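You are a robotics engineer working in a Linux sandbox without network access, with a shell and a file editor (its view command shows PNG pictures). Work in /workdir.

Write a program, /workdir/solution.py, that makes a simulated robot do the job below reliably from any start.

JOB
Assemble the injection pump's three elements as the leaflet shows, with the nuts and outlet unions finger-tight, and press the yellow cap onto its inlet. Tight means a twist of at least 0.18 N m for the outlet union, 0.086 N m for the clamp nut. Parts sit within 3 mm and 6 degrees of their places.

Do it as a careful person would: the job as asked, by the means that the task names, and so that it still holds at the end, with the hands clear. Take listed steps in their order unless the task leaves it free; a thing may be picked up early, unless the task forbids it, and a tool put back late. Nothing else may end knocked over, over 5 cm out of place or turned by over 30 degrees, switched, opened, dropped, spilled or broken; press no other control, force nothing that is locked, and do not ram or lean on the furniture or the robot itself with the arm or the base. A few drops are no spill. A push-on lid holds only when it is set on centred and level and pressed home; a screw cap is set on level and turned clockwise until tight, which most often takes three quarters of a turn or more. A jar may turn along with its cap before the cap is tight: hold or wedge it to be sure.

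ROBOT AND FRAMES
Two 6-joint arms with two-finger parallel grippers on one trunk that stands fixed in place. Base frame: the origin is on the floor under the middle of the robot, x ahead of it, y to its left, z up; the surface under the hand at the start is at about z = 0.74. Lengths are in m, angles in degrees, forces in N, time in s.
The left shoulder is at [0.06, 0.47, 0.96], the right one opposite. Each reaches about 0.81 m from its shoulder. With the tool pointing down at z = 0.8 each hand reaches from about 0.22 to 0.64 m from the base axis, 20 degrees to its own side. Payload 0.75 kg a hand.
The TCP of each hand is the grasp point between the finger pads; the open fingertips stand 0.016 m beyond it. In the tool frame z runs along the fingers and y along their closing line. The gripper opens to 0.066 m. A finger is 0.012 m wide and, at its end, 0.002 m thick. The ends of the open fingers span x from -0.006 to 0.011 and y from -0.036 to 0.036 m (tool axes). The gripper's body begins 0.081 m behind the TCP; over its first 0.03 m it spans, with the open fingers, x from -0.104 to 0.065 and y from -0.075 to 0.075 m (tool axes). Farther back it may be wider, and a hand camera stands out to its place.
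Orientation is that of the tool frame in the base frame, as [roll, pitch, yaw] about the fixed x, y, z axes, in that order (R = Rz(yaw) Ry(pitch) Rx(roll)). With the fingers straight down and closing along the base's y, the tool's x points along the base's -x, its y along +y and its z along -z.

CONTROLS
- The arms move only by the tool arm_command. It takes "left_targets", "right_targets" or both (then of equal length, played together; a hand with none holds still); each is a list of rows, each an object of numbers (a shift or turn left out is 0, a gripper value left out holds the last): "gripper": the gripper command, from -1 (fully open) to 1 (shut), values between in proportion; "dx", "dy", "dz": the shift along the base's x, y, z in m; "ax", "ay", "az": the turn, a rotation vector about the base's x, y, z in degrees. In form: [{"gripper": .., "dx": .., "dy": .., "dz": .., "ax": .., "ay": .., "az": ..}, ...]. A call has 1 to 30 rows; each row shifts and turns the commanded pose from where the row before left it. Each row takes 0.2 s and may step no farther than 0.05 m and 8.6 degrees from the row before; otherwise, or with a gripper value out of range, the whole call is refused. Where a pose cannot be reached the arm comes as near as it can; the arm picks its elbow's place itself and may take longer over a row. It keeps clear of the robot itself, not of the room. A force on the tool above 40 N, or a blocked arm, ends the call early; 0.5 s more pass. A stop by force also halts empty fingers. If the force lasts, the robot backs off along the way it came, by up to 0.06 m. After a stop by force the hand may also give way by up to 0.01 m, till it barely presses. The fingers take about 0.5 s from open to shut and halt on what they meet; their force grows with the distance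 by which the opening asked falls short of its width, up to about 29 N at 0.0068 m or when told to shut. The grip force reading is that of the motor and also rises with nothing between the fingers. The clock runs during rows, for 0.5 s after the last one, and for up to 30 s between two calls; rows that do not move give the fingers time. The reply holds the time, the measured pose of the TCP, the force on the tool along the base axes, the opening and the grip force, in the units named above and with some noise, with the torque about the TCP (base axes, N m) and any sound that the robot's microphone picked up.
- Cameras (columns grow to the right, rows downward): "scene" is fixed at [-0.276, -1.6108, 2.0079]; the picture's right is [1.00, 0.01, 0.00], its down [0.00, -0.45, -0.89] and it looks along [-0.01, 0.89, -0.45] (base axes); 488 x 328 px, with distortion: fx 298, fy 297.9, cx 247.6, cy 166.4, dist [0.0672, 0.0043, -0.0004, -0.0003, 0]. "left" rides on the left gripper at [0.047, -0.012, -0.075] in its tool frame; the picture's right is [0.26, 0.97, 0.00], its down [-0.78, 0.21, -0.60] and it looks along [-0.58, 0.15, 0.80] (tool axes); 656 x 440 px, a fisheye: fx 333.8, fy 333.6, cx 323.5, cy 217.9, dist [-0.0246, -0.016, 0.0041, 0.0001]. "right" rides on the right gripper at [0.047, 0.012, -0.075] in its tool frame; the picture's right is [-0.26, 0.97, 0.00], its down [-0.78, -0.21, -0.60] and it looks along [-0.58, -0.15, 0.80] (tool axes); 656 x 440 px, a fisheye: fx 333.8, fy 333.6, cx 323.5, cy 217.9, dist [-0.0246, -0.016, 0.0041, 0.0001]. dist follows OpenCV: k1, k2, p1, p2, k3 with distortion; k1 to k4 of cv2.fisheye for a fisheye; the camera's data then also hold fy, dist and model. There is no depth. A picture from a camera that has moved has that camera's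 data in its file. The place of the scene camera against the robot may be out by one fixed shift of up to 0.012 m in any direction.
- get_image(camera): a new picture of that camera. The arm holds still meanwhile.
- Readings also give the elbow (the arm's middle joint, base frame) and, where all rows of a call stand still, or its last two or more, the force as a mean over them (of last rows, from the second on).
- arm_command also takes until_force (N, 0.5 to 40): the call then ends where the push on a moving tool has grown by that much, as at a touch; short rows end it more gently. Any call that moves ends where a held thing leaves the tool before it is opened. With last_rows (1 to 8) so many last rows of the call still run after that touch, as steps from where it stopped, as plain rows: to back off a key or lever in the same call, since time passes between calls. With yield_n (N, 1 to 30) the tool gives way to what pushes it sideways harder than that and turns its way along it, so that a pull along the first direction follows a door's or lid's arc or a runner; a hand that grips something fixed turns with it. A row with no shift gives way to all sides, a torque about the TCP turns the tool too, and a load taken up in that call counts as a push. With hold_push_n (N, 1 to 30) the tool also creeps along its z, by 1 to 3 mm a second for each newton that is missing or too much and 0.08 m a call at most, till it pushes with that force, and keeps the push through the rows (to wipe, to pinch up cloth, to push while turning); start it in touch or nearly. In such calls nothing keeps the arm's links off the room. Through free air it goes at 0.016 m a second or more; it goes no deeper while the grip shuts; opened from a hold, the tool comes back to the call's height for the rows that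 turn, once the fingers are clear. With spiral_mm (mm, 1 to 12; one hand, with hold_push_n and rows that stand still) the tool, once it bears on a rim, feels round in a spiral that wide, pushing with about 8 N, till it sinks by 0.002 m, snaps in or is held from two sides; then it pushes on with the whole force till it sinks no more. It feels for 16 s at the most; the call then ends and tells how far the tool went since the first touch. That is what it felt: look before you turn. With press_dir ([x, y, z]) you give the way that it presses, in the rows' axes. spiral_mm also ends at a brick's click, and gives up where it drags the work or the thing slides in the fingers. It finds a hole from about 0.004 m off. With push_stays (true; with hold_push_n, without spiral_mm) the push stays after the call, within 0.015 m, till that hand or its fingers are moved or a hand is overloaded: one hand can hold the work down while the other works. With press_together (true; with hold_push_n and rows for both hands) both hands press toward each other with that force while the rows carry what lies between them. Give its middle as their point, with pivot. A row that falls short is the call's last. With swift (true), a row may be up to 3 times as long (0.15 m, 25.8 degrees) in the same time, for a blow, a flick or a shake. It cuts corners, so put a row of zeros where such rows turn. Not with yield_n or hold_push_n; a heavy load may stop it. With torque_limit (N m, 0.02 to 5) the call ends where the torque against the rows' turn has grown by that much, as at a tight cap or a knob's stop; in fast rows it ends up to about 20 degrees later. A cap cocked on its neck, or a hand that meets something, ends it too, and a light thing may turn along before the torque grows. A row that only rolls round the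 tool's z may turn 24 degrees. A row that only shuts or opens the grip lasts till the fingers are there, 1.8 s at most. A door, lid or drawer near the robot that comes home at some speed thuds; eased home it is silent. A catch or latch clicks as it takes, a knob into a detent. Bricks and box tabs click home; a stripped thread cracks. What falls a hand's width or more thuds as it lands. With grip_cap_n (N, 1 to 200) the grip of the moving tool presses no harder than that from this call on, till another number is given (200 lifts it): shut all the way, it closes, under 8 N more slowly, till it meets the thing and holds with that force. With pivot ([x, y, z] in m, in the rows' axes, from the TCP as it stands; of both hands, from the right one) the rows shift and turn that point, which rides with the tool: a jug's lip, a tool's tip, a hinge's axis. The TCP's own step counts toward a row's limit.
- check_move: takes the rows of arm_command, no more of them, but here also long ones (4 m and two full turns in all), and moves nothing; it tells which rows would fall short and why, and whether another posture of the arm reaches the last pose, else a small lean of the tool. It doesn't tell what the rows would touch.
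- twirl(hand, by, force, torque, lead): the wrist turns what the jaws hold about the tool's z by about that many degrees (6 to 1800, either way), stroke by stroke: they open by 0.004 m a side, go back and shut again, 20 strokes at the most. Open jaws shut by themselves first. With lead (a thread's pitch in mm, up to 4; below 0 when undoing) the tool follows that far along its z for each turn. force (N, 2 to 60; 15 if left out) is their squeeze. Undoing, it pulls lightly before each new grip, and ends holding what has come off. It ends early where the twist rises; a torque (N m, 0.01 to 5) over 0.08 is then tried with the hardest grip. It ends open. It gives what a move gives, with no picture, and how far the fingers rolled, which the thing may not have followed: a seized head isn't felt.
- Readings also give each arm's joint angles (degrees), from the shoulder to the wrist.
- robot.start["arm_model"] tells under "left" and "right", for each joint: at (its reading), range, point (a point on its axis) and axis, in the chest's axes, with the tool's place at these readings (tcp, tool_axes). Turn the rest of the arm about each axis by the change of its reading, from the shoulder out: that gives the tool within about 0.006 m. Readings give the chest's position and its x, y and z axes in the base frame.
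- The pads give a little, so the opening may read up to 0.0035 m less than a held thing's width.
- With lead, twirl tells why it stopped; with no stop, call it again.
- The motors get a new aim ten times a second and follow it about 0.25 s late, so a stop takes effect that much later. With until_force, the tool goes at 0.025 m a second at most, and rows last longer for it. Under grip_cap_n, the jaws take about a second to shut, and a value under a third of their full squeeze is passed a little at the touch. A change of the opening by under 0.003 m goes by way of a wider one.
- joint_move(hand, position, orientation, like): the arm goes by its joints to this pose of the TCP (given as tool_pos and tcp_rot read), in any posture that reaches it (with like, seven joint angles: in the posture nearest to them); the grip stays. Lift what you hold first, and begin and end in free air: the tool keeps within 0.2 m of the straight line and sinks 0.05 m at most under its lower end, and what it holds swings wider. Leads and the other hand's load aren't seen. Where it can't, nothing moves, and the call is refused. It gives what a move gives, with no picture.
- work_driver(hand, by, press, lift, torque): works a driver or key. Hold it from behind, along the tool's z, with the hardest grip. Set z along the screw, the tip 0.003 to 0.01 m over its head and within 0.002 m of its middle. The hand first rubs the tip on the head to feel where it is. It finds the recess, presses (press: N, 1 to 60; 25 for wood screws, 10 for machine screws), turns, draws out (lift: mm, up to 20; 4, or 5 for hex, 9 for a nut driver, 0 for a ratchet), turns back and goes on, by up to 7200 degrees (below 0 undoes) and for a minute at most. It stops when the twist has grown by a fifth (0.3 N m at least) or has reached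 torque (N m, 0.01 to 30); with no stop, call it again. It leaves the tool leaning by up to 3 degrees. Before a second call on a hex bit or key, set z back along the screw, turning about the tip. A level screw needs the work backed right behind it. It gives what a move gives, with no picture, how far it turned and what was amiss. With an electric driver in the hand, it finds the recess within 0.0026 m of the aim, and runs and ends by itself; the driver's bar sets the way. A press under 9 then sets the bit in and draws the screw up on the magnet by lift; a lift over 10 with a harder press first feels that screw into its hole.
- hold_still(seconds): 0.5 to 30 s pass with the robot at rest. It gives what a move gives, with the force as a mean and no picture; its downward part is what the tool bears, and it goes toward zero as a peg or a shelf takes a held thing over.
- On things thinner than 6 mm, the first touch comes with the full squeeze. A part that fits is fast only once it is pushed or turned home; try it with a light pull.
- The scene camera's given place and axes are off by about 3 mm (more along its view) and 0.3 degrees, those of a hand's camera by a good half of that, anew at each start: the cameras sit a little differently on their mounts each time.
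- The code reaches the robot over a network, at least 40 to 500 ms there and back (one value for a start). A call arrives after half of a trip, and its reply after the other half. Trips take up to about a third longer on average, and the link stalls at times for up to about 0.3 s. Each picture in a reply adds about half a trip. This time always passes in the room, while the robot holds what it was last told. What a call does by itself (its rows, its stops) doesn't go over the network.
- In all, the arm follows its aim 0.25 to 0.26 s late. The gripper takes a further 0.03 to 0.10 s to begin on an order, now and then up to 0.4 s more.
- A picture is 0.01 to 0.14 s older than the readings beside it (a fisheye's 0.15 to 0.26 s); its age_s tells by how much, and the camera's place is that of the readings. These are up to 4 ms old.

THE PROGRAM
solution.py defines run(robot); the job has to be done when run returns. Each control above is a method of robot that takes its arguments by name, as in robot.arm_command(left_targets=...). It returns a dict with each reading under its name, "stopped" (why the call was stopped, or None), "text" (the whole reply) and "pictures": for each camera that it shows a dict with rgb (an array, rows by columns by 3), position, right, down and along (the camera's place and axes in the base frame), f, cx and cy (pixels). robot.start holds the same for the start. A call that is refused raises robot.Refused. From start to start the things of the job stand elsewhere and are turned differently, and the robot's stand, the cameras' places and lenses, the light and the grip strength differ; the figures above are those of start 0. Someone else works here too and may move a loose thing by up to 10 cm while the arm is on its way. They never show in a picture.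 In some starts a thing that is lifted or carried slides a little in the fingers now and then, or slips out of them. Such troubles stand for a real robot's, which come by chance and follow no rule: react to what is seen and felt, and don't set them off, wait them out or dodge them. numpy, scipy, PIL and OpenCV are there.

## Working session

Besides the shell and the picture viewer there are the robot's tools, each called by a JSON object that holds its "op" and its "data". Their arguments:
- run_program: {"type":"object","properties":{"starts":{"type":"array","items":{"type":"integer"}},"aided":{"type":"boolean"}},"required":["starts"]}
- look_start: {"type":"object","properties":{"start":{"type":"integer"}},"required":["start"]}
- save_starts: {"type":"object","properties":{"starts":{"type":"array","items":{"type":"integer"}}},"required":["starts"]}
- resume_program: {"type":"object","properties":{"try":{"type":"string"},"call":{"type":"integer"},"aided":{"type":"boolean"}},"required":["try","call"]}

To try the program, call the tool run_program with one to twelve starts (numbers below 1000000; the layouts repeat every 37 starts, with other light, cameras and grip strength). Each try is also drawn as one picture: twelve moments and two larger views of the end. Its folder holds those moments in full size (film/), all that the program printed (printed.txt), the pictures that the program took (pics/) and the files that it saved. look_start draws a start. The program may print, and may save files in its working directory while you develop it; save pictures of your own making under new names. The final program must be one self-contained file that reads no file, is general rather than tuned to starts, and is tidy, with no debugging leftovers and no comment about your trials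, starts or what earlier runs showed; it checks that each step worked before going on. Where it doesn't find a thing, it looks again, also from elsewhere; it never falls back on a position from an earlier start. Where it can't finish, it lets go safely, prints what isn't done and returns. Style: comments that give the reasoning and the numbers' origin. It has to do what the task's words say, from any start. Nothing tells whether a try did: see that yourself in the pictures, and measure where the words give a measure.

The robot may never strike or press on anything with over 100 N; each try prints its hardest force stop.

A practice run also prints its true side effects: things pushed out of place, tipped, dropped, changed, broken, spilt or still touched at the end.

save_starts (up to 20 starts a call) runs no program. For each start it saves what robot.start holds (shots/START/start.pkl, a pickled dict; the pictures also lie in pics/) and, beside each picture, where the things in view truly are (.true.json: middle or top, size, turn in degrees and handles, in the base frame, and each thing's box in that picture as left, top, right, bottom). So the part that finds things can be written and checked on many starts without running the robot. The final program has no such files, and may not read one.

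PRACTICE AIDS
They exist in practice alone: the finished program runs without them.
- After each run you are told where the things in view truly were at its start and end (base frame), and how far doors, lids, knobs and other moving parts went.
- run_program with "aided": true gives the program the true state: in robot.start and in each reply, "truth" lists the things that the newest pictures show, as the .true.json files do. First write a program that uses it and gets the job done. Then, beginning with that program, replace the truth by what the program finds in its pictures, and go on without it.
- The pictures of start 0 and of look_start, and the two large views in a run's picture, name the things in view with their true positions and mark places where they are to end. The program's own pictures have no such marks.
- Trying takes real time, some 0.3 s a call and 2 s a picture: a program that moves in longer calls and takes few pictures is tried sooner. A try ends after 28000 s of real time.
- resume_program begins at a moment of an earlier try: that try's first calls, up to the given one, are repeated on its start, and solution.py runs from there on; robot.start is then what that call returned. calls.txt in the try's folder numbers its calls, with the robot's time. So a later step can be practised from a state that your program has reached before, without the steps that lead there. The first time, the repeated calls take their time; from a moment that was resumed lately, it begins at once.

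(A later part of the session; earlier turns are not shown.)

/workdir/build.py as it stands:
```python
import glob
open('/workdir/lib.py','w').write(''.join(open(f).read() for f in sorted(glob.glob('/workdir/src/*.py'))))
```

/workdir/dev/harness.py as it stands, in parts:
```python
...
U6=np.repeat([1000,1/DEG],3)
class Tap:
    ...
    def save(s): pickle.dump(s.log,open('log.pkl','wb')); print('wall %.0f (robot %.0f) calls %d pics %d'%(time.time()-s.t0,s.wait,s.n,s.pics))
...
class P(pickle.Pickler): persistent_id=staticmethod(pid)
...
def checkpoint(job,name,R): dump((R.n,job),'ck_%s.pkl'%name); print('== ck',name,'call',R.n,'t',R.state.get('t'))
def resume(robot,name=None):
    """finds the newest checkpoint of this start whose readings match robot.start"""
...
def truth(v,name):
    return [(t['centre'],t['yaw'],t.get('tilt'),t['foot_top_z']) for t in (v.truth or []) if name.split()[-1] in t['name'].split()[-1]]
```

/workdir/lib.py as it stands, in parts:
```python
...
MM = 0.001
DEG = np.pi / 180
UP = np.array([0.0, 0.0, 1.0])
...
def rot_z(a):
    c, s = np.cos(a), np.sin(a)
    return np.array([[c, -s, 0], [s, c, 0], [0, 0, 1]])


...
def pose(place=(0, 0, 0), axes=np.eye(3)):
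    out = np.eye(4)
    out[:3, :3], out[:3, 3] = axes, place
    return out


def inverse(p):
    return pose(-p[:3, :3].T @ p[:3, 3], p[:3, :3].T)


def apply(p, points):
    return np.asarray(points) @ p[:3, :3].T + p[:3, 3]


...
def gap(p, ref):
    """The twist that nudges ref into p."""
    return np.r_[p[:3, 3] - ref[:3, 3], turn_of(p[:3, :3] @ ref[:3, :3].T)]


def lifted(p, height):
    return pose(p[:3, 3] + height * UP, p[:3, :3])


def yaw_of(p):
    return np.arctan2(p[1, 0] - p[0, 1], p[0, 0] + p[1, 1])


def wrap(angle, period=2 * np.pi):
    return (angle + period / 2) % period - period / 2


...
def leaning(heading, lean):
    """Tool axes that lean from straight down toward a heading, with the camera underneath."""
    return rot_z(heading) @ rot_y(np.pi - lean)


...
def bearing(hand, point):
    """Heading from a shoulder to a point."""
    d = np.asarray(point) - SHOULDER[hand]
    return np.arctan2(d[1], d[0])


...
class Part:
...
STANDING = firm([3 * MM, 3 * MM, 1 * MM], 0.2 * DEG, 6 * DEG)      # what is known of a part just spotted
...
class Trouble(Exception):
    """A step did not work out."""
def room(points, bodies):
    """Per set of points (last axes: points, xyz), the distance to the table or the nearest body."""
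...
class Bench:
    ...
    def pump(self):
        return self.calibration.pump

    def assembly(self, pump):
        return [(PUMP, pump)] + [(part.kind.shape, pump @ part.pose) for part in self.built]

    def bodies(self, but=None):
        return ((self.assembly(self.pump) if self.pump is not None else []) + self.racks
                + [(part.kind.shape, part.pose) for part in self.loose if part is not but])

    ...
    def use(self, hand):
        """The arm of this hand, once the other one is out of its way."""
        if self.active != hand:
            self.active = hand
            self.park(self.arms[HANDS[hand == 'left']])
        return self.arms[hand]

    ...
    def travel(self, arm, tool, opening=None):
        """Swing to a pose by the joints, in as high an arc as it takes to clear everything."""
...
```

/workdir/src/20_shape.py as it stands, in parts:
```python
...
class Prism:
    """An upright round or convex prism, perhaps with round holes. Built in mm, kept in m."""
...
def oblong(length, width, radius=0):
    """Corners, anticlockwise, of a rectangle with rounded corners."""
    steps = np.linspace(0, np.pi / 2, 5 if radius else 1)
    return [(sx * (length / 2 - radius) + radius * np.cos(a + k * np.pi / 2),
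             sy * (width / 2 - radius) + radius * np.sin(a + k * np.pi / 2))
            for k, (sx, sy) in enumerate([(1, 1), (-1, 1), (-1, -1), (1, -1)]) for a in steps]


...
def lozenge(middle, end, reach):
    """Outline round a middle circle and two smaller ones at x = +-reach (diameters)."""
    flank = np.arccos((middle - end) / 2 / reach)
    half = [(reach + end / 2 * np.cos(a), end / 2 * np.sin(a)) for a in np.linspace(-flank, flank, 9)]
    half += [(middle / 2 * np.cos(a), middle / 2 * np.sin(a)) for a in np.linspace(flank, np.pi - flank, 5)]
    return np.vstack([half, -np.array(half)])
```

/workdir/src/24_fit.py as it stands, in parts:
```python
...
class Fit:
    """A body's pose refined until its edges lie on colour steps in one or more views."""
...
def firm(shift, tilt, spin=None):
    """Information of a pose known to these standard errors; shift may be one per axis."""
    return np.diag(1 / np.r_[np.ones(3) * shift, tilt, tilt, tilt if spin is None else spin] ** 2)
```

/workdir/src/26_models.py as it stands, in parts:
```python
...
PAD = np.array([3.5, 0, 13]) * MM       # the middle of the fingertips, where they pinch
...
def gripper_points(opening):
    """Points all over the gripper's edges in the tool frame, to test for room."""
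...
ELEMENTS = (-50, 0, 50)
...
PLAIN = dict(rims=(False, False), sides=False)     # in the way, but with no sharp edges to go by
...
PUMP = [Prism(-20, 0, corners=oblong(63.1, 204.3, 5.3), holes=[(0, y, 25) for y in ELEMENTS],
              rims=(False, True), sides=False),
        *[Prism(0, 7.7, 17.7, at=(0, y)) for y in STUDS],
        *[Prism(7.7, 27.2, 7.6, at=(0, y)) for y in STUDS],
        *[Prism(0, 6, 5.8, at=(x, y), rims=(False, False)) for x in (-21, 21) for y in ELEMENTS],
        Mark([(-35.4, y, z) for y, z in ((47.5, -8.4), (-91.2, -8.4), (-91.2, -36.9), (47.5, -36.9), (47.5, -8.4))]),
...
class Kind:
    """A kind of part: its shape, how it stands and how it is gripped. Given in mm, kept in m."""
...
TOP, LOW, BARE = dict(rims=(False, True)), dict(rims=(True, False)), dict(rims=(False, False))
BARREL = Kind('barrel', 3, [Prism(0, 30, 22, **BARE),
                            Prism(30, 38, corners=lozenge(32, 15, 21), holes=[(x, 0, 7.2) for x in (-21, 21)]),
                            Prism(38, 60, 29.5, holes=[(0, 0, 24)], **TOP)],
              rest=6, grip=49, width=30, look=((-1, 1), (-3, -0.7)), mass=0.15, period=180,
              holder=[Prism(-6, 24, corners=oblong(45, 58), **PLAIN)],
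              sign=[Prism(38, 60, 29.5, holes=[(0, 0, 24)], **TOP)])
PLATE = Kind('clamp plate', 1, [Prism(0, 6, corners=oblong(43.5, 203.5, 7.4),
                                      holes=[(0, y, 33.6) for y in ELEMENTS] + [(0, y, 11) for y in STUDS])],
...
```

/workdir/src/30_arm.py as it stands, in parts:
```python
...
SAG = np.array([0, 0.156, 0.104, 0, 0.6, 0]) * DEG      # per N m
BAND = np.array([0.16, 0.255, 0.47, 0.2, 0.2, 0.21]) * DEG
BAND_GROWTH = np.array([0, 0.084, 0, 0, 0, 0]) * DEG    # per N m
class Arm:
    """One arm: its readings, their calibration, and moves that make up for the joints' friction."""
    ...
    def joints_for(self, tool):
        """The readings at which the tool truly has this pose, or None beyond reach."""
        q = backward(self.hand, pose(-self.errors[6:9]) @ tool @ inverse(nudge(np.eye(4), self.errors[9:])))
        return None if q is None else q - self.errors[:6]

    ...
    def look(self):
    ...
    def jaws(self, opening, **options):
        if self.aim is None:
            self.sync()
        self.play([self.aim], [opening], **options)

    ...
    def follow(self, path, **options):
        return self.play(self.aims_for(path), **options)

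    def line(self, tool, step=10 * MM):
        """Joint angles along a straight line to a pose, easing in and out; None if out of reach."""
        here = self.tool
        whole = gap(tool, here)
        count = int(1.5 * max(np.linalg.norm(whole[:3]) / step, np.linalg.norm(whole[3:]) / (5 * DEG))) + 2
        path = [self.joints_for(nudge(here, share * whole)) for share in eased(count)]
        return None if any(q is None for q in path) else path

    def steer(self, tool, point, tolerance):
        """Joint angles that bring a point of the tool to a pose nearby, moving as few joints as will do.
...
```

View /workdir/pics/m1.png

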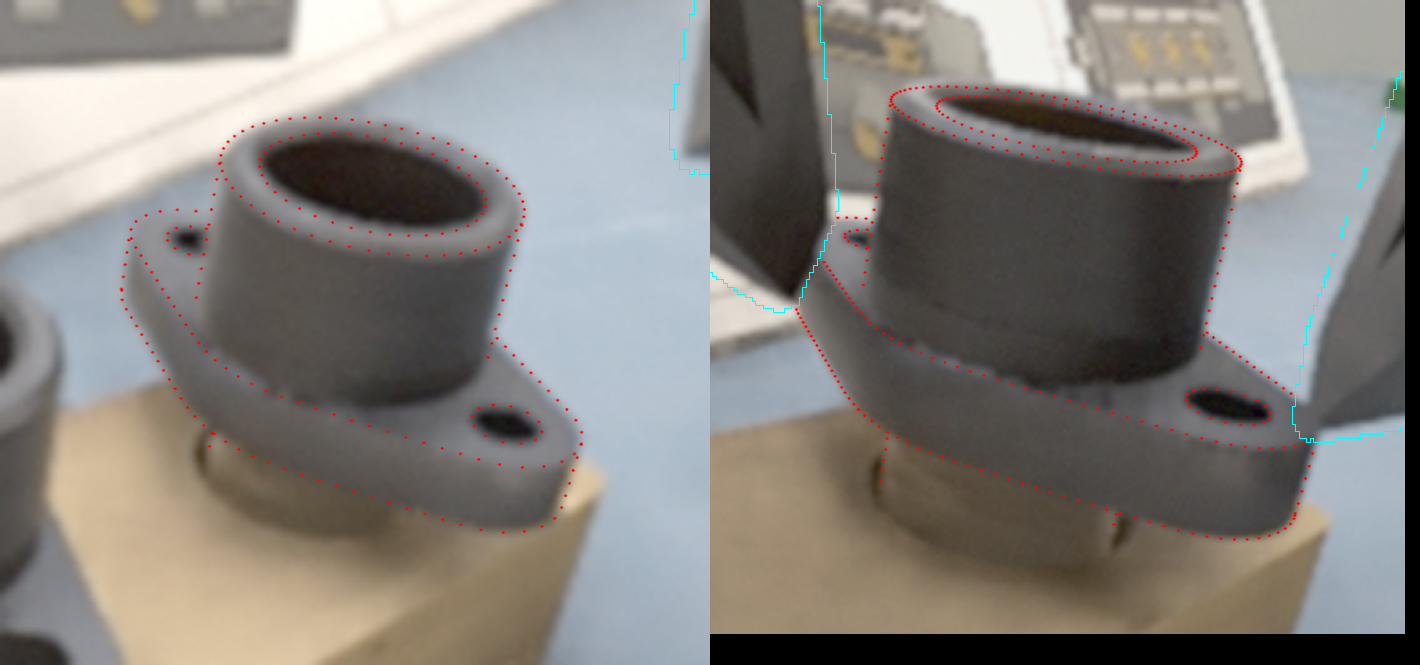

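```bash
cd /workdir && python3 - <<'EOF'
s=open('src/26_models.py').read()
a=s.index("BARREL = Kind("); b=s.index("PLATE = Kind(")
s=s[:a]+'''BARREL = Kind('barrel', 3, [Prism(0, 35, 22, **BARE),
                            Prism(35, 43, corners=lozenge(32, 15, 21), holes=[(x, 0, 6.8) for x in (-21, 21)]),
                            Prism(43, 60, 30, holes=[(0, 0, 22.4)], **TOP)],
              rest=6, grip=54, width=30, look=((-1, 1), (-3, -0.7)), mass=0.15, period=180,
              holder=[Prism(-6, 24, corners=oblong(45, 58), **PLAIN)],
              sign=[Prism(43, 60, 30, holes=[(0, 0, 22.4)], **TOP)])
'''+s[b:]
open('src/26_models.py','w').write(s)
s=open('src/30_arm.py').read()
s=s.replace("BAND = np.array([0.16, 0.255, 0.47, 0.2, 0.2, 0.21]) * DEG","BAND = np.array([0.13, 0.12, 0.28, 0.11, 0.12, 0.15]) * DEG")
open('src/30_arm.py','w').write(s)
s=open('src/20_shape.py').read()
s=s.replace("import_placeholder","")
open('src/20_shape.py','w').write(s)
s=open('src/24_fit.py').read()
s=s.rstrip('\n')+'''


def about(information, axes, lever):
    """Information given in these axes about a point at lever from a body's origin, restated for Fit."""
    move = np.kron(np.eye(2), axes.T)
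    move[:3, 3:] = axes.T @ np.cross(np.eye(3), lever).T
    return move.T @ information @ move


'''
open('src/24_fit.py','w').write(s)
EOF
cat > src/60_handle.py <<'EOF'
# ---------------------------------------------------------------- picking a part up and putting it in

def note(*words):
    pass


def pinch(kind, placed, axes):
    """The tool pose with these axes whose pads hold a part at its grip height."""
    return pose(apply(placed, kind.grip * UP) - axes @ PAD, axes)


def backed(tool, distance):
    return tool @ pose((0, 0, -distance))


def upright(placed):
    return pose(placed[:3, 3], rot_z(yaw_of(placed)))


SPARE = 14 * MM         # how much wider than a part the jaws open
STAND_OFF = 65 * MM     # from here the camera sees a part whole, just below the fingertips


class Hands(Bench):
    """The moves that handle one part."""

    def glide(self, arm, tool, step=10 * MM, **options):
        path = arm.line(tool, step)
        if path is None:
            raise Trouble('a pose is out of reach')
        return arm.follow(path, **options)

    def hone(self, arm, tool, point, aside, high, tries=4):
        """Bring a point of the tool to its place. Every move scatters by 0.5 mm, so it may take a few."""
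        tolerance = np.r_[aside, aside, high, [1 * DEG] * 3]
        for attempt in range(tries + 1):
            miss = apply(tool, point) - apply(arm.tool, point)
            note('hone', miss / MM)
            if attempt == tries or np.hypot(*miss[:2]) < aside and abs(miss[2]) < high:
                return
            arm.follow([arm.steer(tool, point, tolerance)])

    def merit(self, arm, tools, opening, but=None):
        """How good a set of poses is: room for the gripper up to 8 mm, and elbow and wrist well bent."""
        joints = [arm.joints_for(tool) for tool in tools]
        if not all(map(comfortable, joints)):
            return -np.inf
        free = room(np.array([apply(tool, gripper_points(round(opening, 3))) for tool in tools]), self.bodies(but))
        return (min(free.min(), 8 * MM) / MM + min(min(q[2] for q in joints) / DEG - 50, 0) / 5
                + min(min(q[4] for q in joints) / DEG - 30, 0) / 8)

    def merit_at(self, arm, kind, placed, heading, lean, rise, but=None):
        """Merit of gripping a part here, with the ways there and away; swings from the bearing count against it."""
        tool = pinch(kind, placed, leaning(heading, lean))
        tools = [tool, backed(tool, 20 * MM), backed(tool, STAND_OFF), lifted(tool, rise)]
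        swing = wrap(heading - bearing(arm.hand, placed[:3, 3]))
        return self.merit(arm, tools, kind.width + SPARE, but) - abs(swing) / (40 * DEG)

    def plan(self, arm, part, home, rise):
        """Merit, lean, and the headings for picking a part up and for putting it down at home."""
        kind, options = part.kind, []
        swings = np.arange(-40, 41, 8) * DEG
        for lean in np.arange(20, 56, 5) * DEG:
            puts = [(self.merit_at(arm, kind, home, heading, lean, rise), heading)
                    for heading in bearing(arm.hand, home[:3, 3]) + swings]
            puts = [put for put in puts if put[0] > 0]
            if not puts:
                continue
            ahead = bearing(arm.hand, part.pose[:3, 3])
            if kind is BARREL:      # its flange must keep its turn against the pump
                pairs = [(put, put[1] + wrap(yaw_of(part.pose) - yaw_of(home), np.pi)) for put in puts]
            elif kind.period:       # the jaws must meet a hexagon's flats
                first = ahead + wrap(yaw_of(part.pose) - ahead, kind.period)
                pairs = [(max(puts), first + k * kind.period) for k in (-2, -1, 0, 1, 2)]
            else:
                pairs = [(max(puts), heading) for heading in ahead + np.arange(-100, 101, 12.5) * DEG]
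            for (merit, put), pick in pairs:
                other = self.merit_at(arm, kind, part.pose, pick, lean, 45 * MM, part)
                # The steeper the camera looks down, the better it sees into holes.
                options.append((min(merit, other) + (merit + other) / 4 - lean / (15 * DEG), lean, pick, put))
        return max(options, default=(-np.inf,))

    def inspect(self, view, part):
        """Fit a loose part anew, close up."""
        others = self.bodies(part)
        fit = Fit([view], part.kind.shape + part.kind.holder, part.pose, STANDING,
                  [body for body in others if body[0] is not part.kind.holder], reaches=(8, 5, 3, 2, 2))
        note('inspect', gap(fit.pose, part.pose) * U6, fit.match, fit.count)
        return fit

    def fetch(self, arm, part, lean, heading):
        kind = part.kind
        heading -= yaw_of(part.pose) if kind.period else 0
        self.travel(arm, backed(pinch(kind, part.pose, leaning(heading + yaw_of(part.pose) * bool(kind.period), lean)), STAND_OFF),
                    kind.width + SPARE)
        part.pose = upright(self.inspect(arm.look(), part).pose)
        tool = pinch(kind, part.pose, leaning(heading + yaw_of(part.pose) * bool(kind.period), lean))
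        self.glide(arm, lifted(tool, 1 * MM), 7 * MM)
        self.hone(arm, tool, PAD, 1.2 * MM, 1.5 * MM)
        arm.rest()
        arm.jaws(0)
        note('closed', arm.width, gap(arm.tool, tool) * U6)
        held = inverse(arm.tool) @ part.pose
        held[1, 3] -= apply(held, kind.grip * UP)[1]        # the jaws have centred it
        self.loose.remove(part)
        arm.held = Part(kind, held)
        up = lifted(arm.tool, 40 * MM)
        done = self.glide(arm, up, 4 * MM)
        note('lifted', done, arm.width, gap(arm.tool, up) * U6)

    def in_hand(self, arm, view):
        """Fit the held part. Between the pads it can slide a little and swing about their closing line."""
        kind, expected = arm.held.kind, arm.tool @ arm.held.pose
        across = arm.tool[:3, 1]
        axes = np.c_[np.cross(across, expected[:3, 2]), across, expected[:3, 2]]
        prior = about(np.diag(1 / np.array([1 * MM, 0.25 * MM, 1.5 * MM, 1 * DEG, 3 * DEG, 3 * DEG]) ** 2),
                      axes, kind.grip * expected[:3, 2])
        fit = Fit([view], kind.shape, expected, prior, reaches=(8, 5, 3, 2, 2))
        note('in hand', gap(fit.pose, expected) * U6, fit.match, fit.count)
        return fit

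    def pump_in(self, arm, view):
        """The pump's pose as this picture has it, which cancels what is left of the arm's errors here."""
        others = self.assembly(self.pump)[1:] + ([(arm.held.kind.shape, arm.tool @ arm.held.pose)] if arm.held else [])
        fit = Fit([view], PUMP, self.pump, firm(1.5 * MM, 0.15 * DEG), others, reaches=(6, 4, 3, 2))
        note('pump', gap(fit.pose, self.pump) * U6, fit.match, fit.count)
        return fit.pose
EOF
python3 build.py && cat >> dev/harness.py <<'EOF'
def _note(*w):
    print(' '.join(('%.2f'%x if abs(x)>0.07 else '%.4f'%x) if isinstance(x,float) else str(x.round(1)+0).replace('  ',' ') if isinstance(x,np.ndarray) else str(x) for x in w))
lib.note=note=_note; lib.U6=U6
TRUE_PUMP=np.array([0.565,0.030,0.864])
def true_near(v,name,p,B):
    """truth of the part nearest p (calibrated frame), in the pump frame: xy mm of centre, foot z, yaw, tilt"""
    q=apply(inverse(B.pump),p)+TRUE_PUMP; T=truth(v,name)
    if not T: return None
    t=min(T,key=lambda t:np.linalg.norm(np.array(t[0])-q)); return ((np.array(t[0])-TRUE_PUMP)*1000).round().tolist(),t[1],t[2],round((t[3][0]-TRUE_PUMP[2])*1000)
_play=Arm.play
def play(self,aims,*a,**k):
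    q0=self.q.copy(); r=_play(self,aims,*a,**k); R=self.robot
    if isinstance(R,Tap): R.log.append((R.n,'play',dict(hand=self.hand,aims=np.array(aims),q0=q0,q=self.q.copy(),held=self.held and self.held.kind.name,ok=r),{},0))
    if not r: print('  STOP',self.reply['stopped'],[k for k in self.reply if 'reach' in k])
    return r
Arm.play=play
EOF
cat > solution.py <<'EOF'
import sys; sys.path[:0]=['/workdir','/workdir/dev']
from harness import *
def run(robot):
    R,B,name=resume(robot); B.__class__=Hands
    try:
      arm=B.use('left'); K=BARREL; arm.aim=None
      for y in ELEMENTS:
        part=min((p for p in B.loose if p.kind is BARREL),key=lambda p:p.pose[1,3])
        home=pose((0,y*MM,-0.035),rot_z(np.pi*round((yaw_of(part.pose)-yaw_of(B.pump))/np.pi))); t=time.time()
        m,lean,pick,put=B.plan(arm,part,B.pump@home,0.05); note('plan',m,lean/DEG,pick/DEG,put/DEG,time.time()-t)
        B.fetch(arm,part,lean,pick)
        at=lambda P,h: lifted(P@home,h)@inverse(arm.held.pose)
        B.travel(arm,at(B.pump,0.075)); B.glide(arm,at(B.pump,0.043),7*MM)
        v=arm.look(); f=B.in_hand(arm,v); arm.held.pose=inverse(arm.tool)@f.pose; P=B.pump_in(arm,v)
        note('est centre',apply(inverse(P)@f.pose,0.03*UP)/MM,yaw_of(inverse(P)@f.pose)/DEG,'true',true_near(v,'barrel',f.pose[:3,3],B))
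        foot=arm.held.pose[:3,3]; where=lambda: gap(inverse(P)@arm.tool@arm.held.pose,home)*U6
        B.hone(arm,at(P,0.040),foot,0.6*MM,2*MM)
        for h in (27,12,-2):
            ok=B.glide(arm,at(P,h*MM),2.5*MM); note('down',h,ok,where())
        v=arm.look(); note('true',true_near(v,'barrel',(P@home)[:3,3],B),where())
        arm.jaws(K.width+SPARE); arm.held=None; B.built.append(Part(K,home))
        B.glide(arm,backed(arm.tool,STAND_OFF)); v=arm.look(); note('true',true_near(v,'barrel',(P@home)[:3,3],B))
      checkpoint(B,'barrels',R)
    finally: R.save()
EOF
```

```text
(no output)
```

{"op": "resume_program", "data": {"try": "010_start0", "call": 75, "aided": true}}

```text
start 0: the program ran to its end; ended at 295 s after 73 calls; force stops 0; side effects: none; picture: runs/022_start0/film.png
truly, at the start (base frame, m): flanged barrel middle [0.65, 0.363, 0.776], turned -90.0 degrees; valve seat middle [0.453, 0.29, 0.751], turned -72.0 degrees; delivery valve middle [0.495, 0.353, 0.759], turned -90.0 degrees; delivery spring middle [0.498, -0.182, 0.755], turned -103.0 degrees; flanged barrel middle [0.65, 0.305, 0.776], turned -90.0 degrees; valve seat middle [0.529, 0.255, 0.751], turned -97.0 degrees; delivery valve middle [0.495, 0.295, 0.759], turned -90.0 degrees; delivery spring middle [0.495, -0.239, 0.755], turned -89.0 degrees; flanged barrel middle [0.65, 0.247, 0.776], turned -90.0 degrees; valve seat middle [0.443, 0.117, 0.751], turned -79.0 degrees; delivery valve middle [0.495, 0.237, 0.759], turned -90.0 degrees; delivery spring middle [0.503, -0.289, 0.755], turned -84.0 degrees; clamp plate middle [0.65, -0.28, 0.759], turned -90.0 degrees; outlet union middle [0.676, -0.125, 0.769], turned -80.0 degrees; outlet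 union middle [0.575, -0.222, 0.769], turned -90.0 degrees; outlet union middle [0.578, -0.331, 0.769], turned -101.0 degrees
truly, at the end (base frame, m): flanged barrel middle [0.565, 0.08, 0.858], turned -90.0 degrees; delivery spring middle [0.498, -0.182, 0.755], turned -103.0 degrees; flanged barrel middle [0.565, 0.03, 0.858], turned -91.0 degrees; valve seat middle [0.529, 0.255, 0.751], turned -97.0 degrees; delivery spring middle [0.495, -0.239, 0.755], turned -89.0 degrees; flanged barrel middle [0.565, -0.02, 0.858], turned -90.0 degrees; valve seat middle [0.443, 0.117, 0.751], turned -79.0 degrees; delivery valve middle [0.495, 0.237, 0.759], turned -90.0 degrees; delivery spring middle [0.503, -0.289, 0.755], turned -84.0 degrees; clamp plate middle [0.65, -0.28, 0.759], turned -90.0 degrees; outlet union middle [0.676, -0.125, 0.769], turned -80.0 degrees; outlet union middle [0.575, -0.222, 0.769], turned -90.0 degrees; outlet union middle [0.578, -0.331, 0.769], turned -101.0 degrees; clamp nut middle [0.546, -0.285, 0.746], turned -73.0 degrees; clamp nut middle [0.431, -0.354, 0.746], turned -76.0 degrees; leaflet middle [0.849, 0.156, 0.873], turned -79.0 degrees
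resumed from 010_start0/ck_survey.pkl 0.9
plan 7.59 45.00 -57.94 -59.11 0.51
inspect [ 0.8 -0.2 0.1 0.  0. -1.3] 0.65 235
hone [ 0.7 -0.9 -1.1]
closed 0.0293 [-0.9 0.7 1.1 0.2 -0.1 -0.3]
lifted True 0.0293 [-0.2 1.3 -1.9 0.3 -0.2 0. ]
in hand [ 1.7 -2.2 0.6 -1.6 -1.3 -0.1] 0.64 332
pump [ 0.1 -0.1 0.4 -0.1 0.1 0. ] 0.84 374
est centre [ 0.4 -50.8 35.2] -0.25 true ([0.0, -50.0, 34.0], -90.0, 1, 4)
hone [-1.1 1.4 -0.2]
hone [ 1.1 -1.1 4.8]
hone [-0.2 -0.7 2.5]
hone [-0.2 -0.5 1.8]
down 27 True [-0.3 0.3 23.9 0.3 -0.1 -0.1]
down 12 True [-0.7 1.5 12.7 0.4 0. -0.3]
down -2 True [-0.3 0.3 0.6 0.1 0.  0.1]
true ([0.0, -50.0, -6.0], -90.0, 1, -36) [-0.1 0.9 0.  0.2 0.  0. ]
true ([0.0, -50.0, -6.0], -90.0, 0, -36)
plan 8.60 35.00 -47.11 -48.01 1.00
inspect [ 0.1 -0.4 0.2 0.  0. -1.1] 0.61 224
hone [ 1.8 -1.1 0.7]
hone [ 0.9 -0.5 -0.3]
closed 0.0292 [-0.9 0.7 0.5 0.4 0.  0.2]
lifted True 0.0289 [-1.3 1.9 -2.5 0.3 0.3 0.2]
in hand [ 2.3 -2.6 0.7 -1.8 -1.5 -1.5] 0.58 290
pump [-0.1 -0.1 0.6 0.  0.  0. ] 0.77 656
est centre [ 0.3 -0.4 32.8] -1.75 true ([0.0, 0.0, 32.0], -91.0, 2, 1)
hone [-0.8 1.  2.2]
hone [ 1.5 -1.6 3.3]
hone [-0.1 0.3 1.9]
down 27 True [-0.1 -0.6 27.2 -0.1 -0.1 0. ]
down 12 True [-0.3 0.3 9.7 0.  0. -0.1]
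down -2 True [ 0.4 -1.1 -0.2 -0.2 -0.1 -0.2]
true ([0.0, 0.0, -6.0], -91.0, 1, -36) [ 0.5 -0.3 -0.4 -0.1 -0.1 -0.1]
true ([0.0, 0.0, -6.0], -91.0, 0, -36)
plan 9.08 25.00 -43.12 -44.60 1.01
inspect [ 0.5 -0.2 0.  0.  0. -1.2] 0.61 222
hone [ 1.3 -0.6 0.1]
hone [ 1.2 -0.3 0. ]
hone [ 1.1 -0.1 -0.2]
closed 0.0286 [-1.4 0.4 0.4 0.1 0.4 0. ]
lifted True 0.0286 [-2.  0.1 -4.4 0.4 0.4 -0.2]
in hand [ 0.9 -0.7 0.4 -0.9 -0.8 0.1] 0.61 261
pump [-0.4 -0.1 0.1 0.  0. -0.1] 0.67 666
est centre [ 1.1 51.3 35.9] 0.22 true ([1.0, 52.0, 35.0], -90.0, 1, 5)
hone [-1.4 -0.9 -0.9]
hone [0.6 0.7 0.9]
hone [1.8 0. 2.9]
hone [0.9 0.1 1. ]
hone [-0.7 0.8 0.2]
down 27 True [-0.2 0.4 24.6 0.2 -0.1 0. ]
down 12 True [ 0.  0. 11.2 -0.1 -0.2 -0.3]
down -2 True [ 0.3 -0.1 0.2 -0.2 -0.1 0.2]
true ([0.0, 50.0, -5.0], -90.0, 1, -35) [0.2 0.1 1. 0. 0. 0.2]
true ([0.0, 50.0, -6.0], -90.0, 0, -36)
== ck barrels call 148 t 294.8
wall 339 (robot 334) calls 148 pics 12
```

```bash
cd /workdir; ls; ls src dev; wc -l src/*.py; cat build.py
```

```text
__pycache__
build.py
dev
lib.py
mont.py
pics
runs
shots
solution.py
src
start0
tab.py
dev:
__pycache__
ba1.py
ba2.py
ba3.py
ba_a.pkl
ba_b.pkl
bot.py
cam.py
dbg.py
dims.py
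fing.py
gauge.py
gauge2.py
harness.py
jm1.py
jm2.py
kfit.py
kin.py
kres.py
pba.py
plot.py
pose0.pkl
pose1.pkl
pumpdim.pkl
sfm.py
sfm0.pkl
sfm1.log
sfm1.pkl
sight.pkl
sv.py
sv0.pkl
sv1.pkl
sv2.pkl
sv3.pkl
sv4.pkl
sv5.pkl
sv6.pkl
sv7.pkl
sv8.pkl
sv9.pkl
t1.py
t10.py
t11.py
t12.py
t13.py
t2.py
t20.py
t3.py
t4.py
t5.py
t6.py
t7.py
t8.py
t9.py
tap.py
truth0.pkl
view.py
vs.py
vv.py

src:
10_kin.py
20_shape.py
22_view.py
24_fit.py
26_models.py
30_arm.py
40_calib.py
42_search.py
50_bench.py
60_handle.py
  154 src/10_kin.py
  139 src/20_shape.py
   82 src/22_view.py
   89 src/24_fit.py
  113 src/26_models.py
  157 src/30_arm.py
   85 src/40_calib.py
  142 src/42_search.py
  162 src/50_bench.py
  127 src/60_handle.py
 1250 total
import glob
open('/workdir/lib.py','w').write(''.join(open(f).read() for f in sorted(glob.glob('/workdir/src/*.py'))))
```

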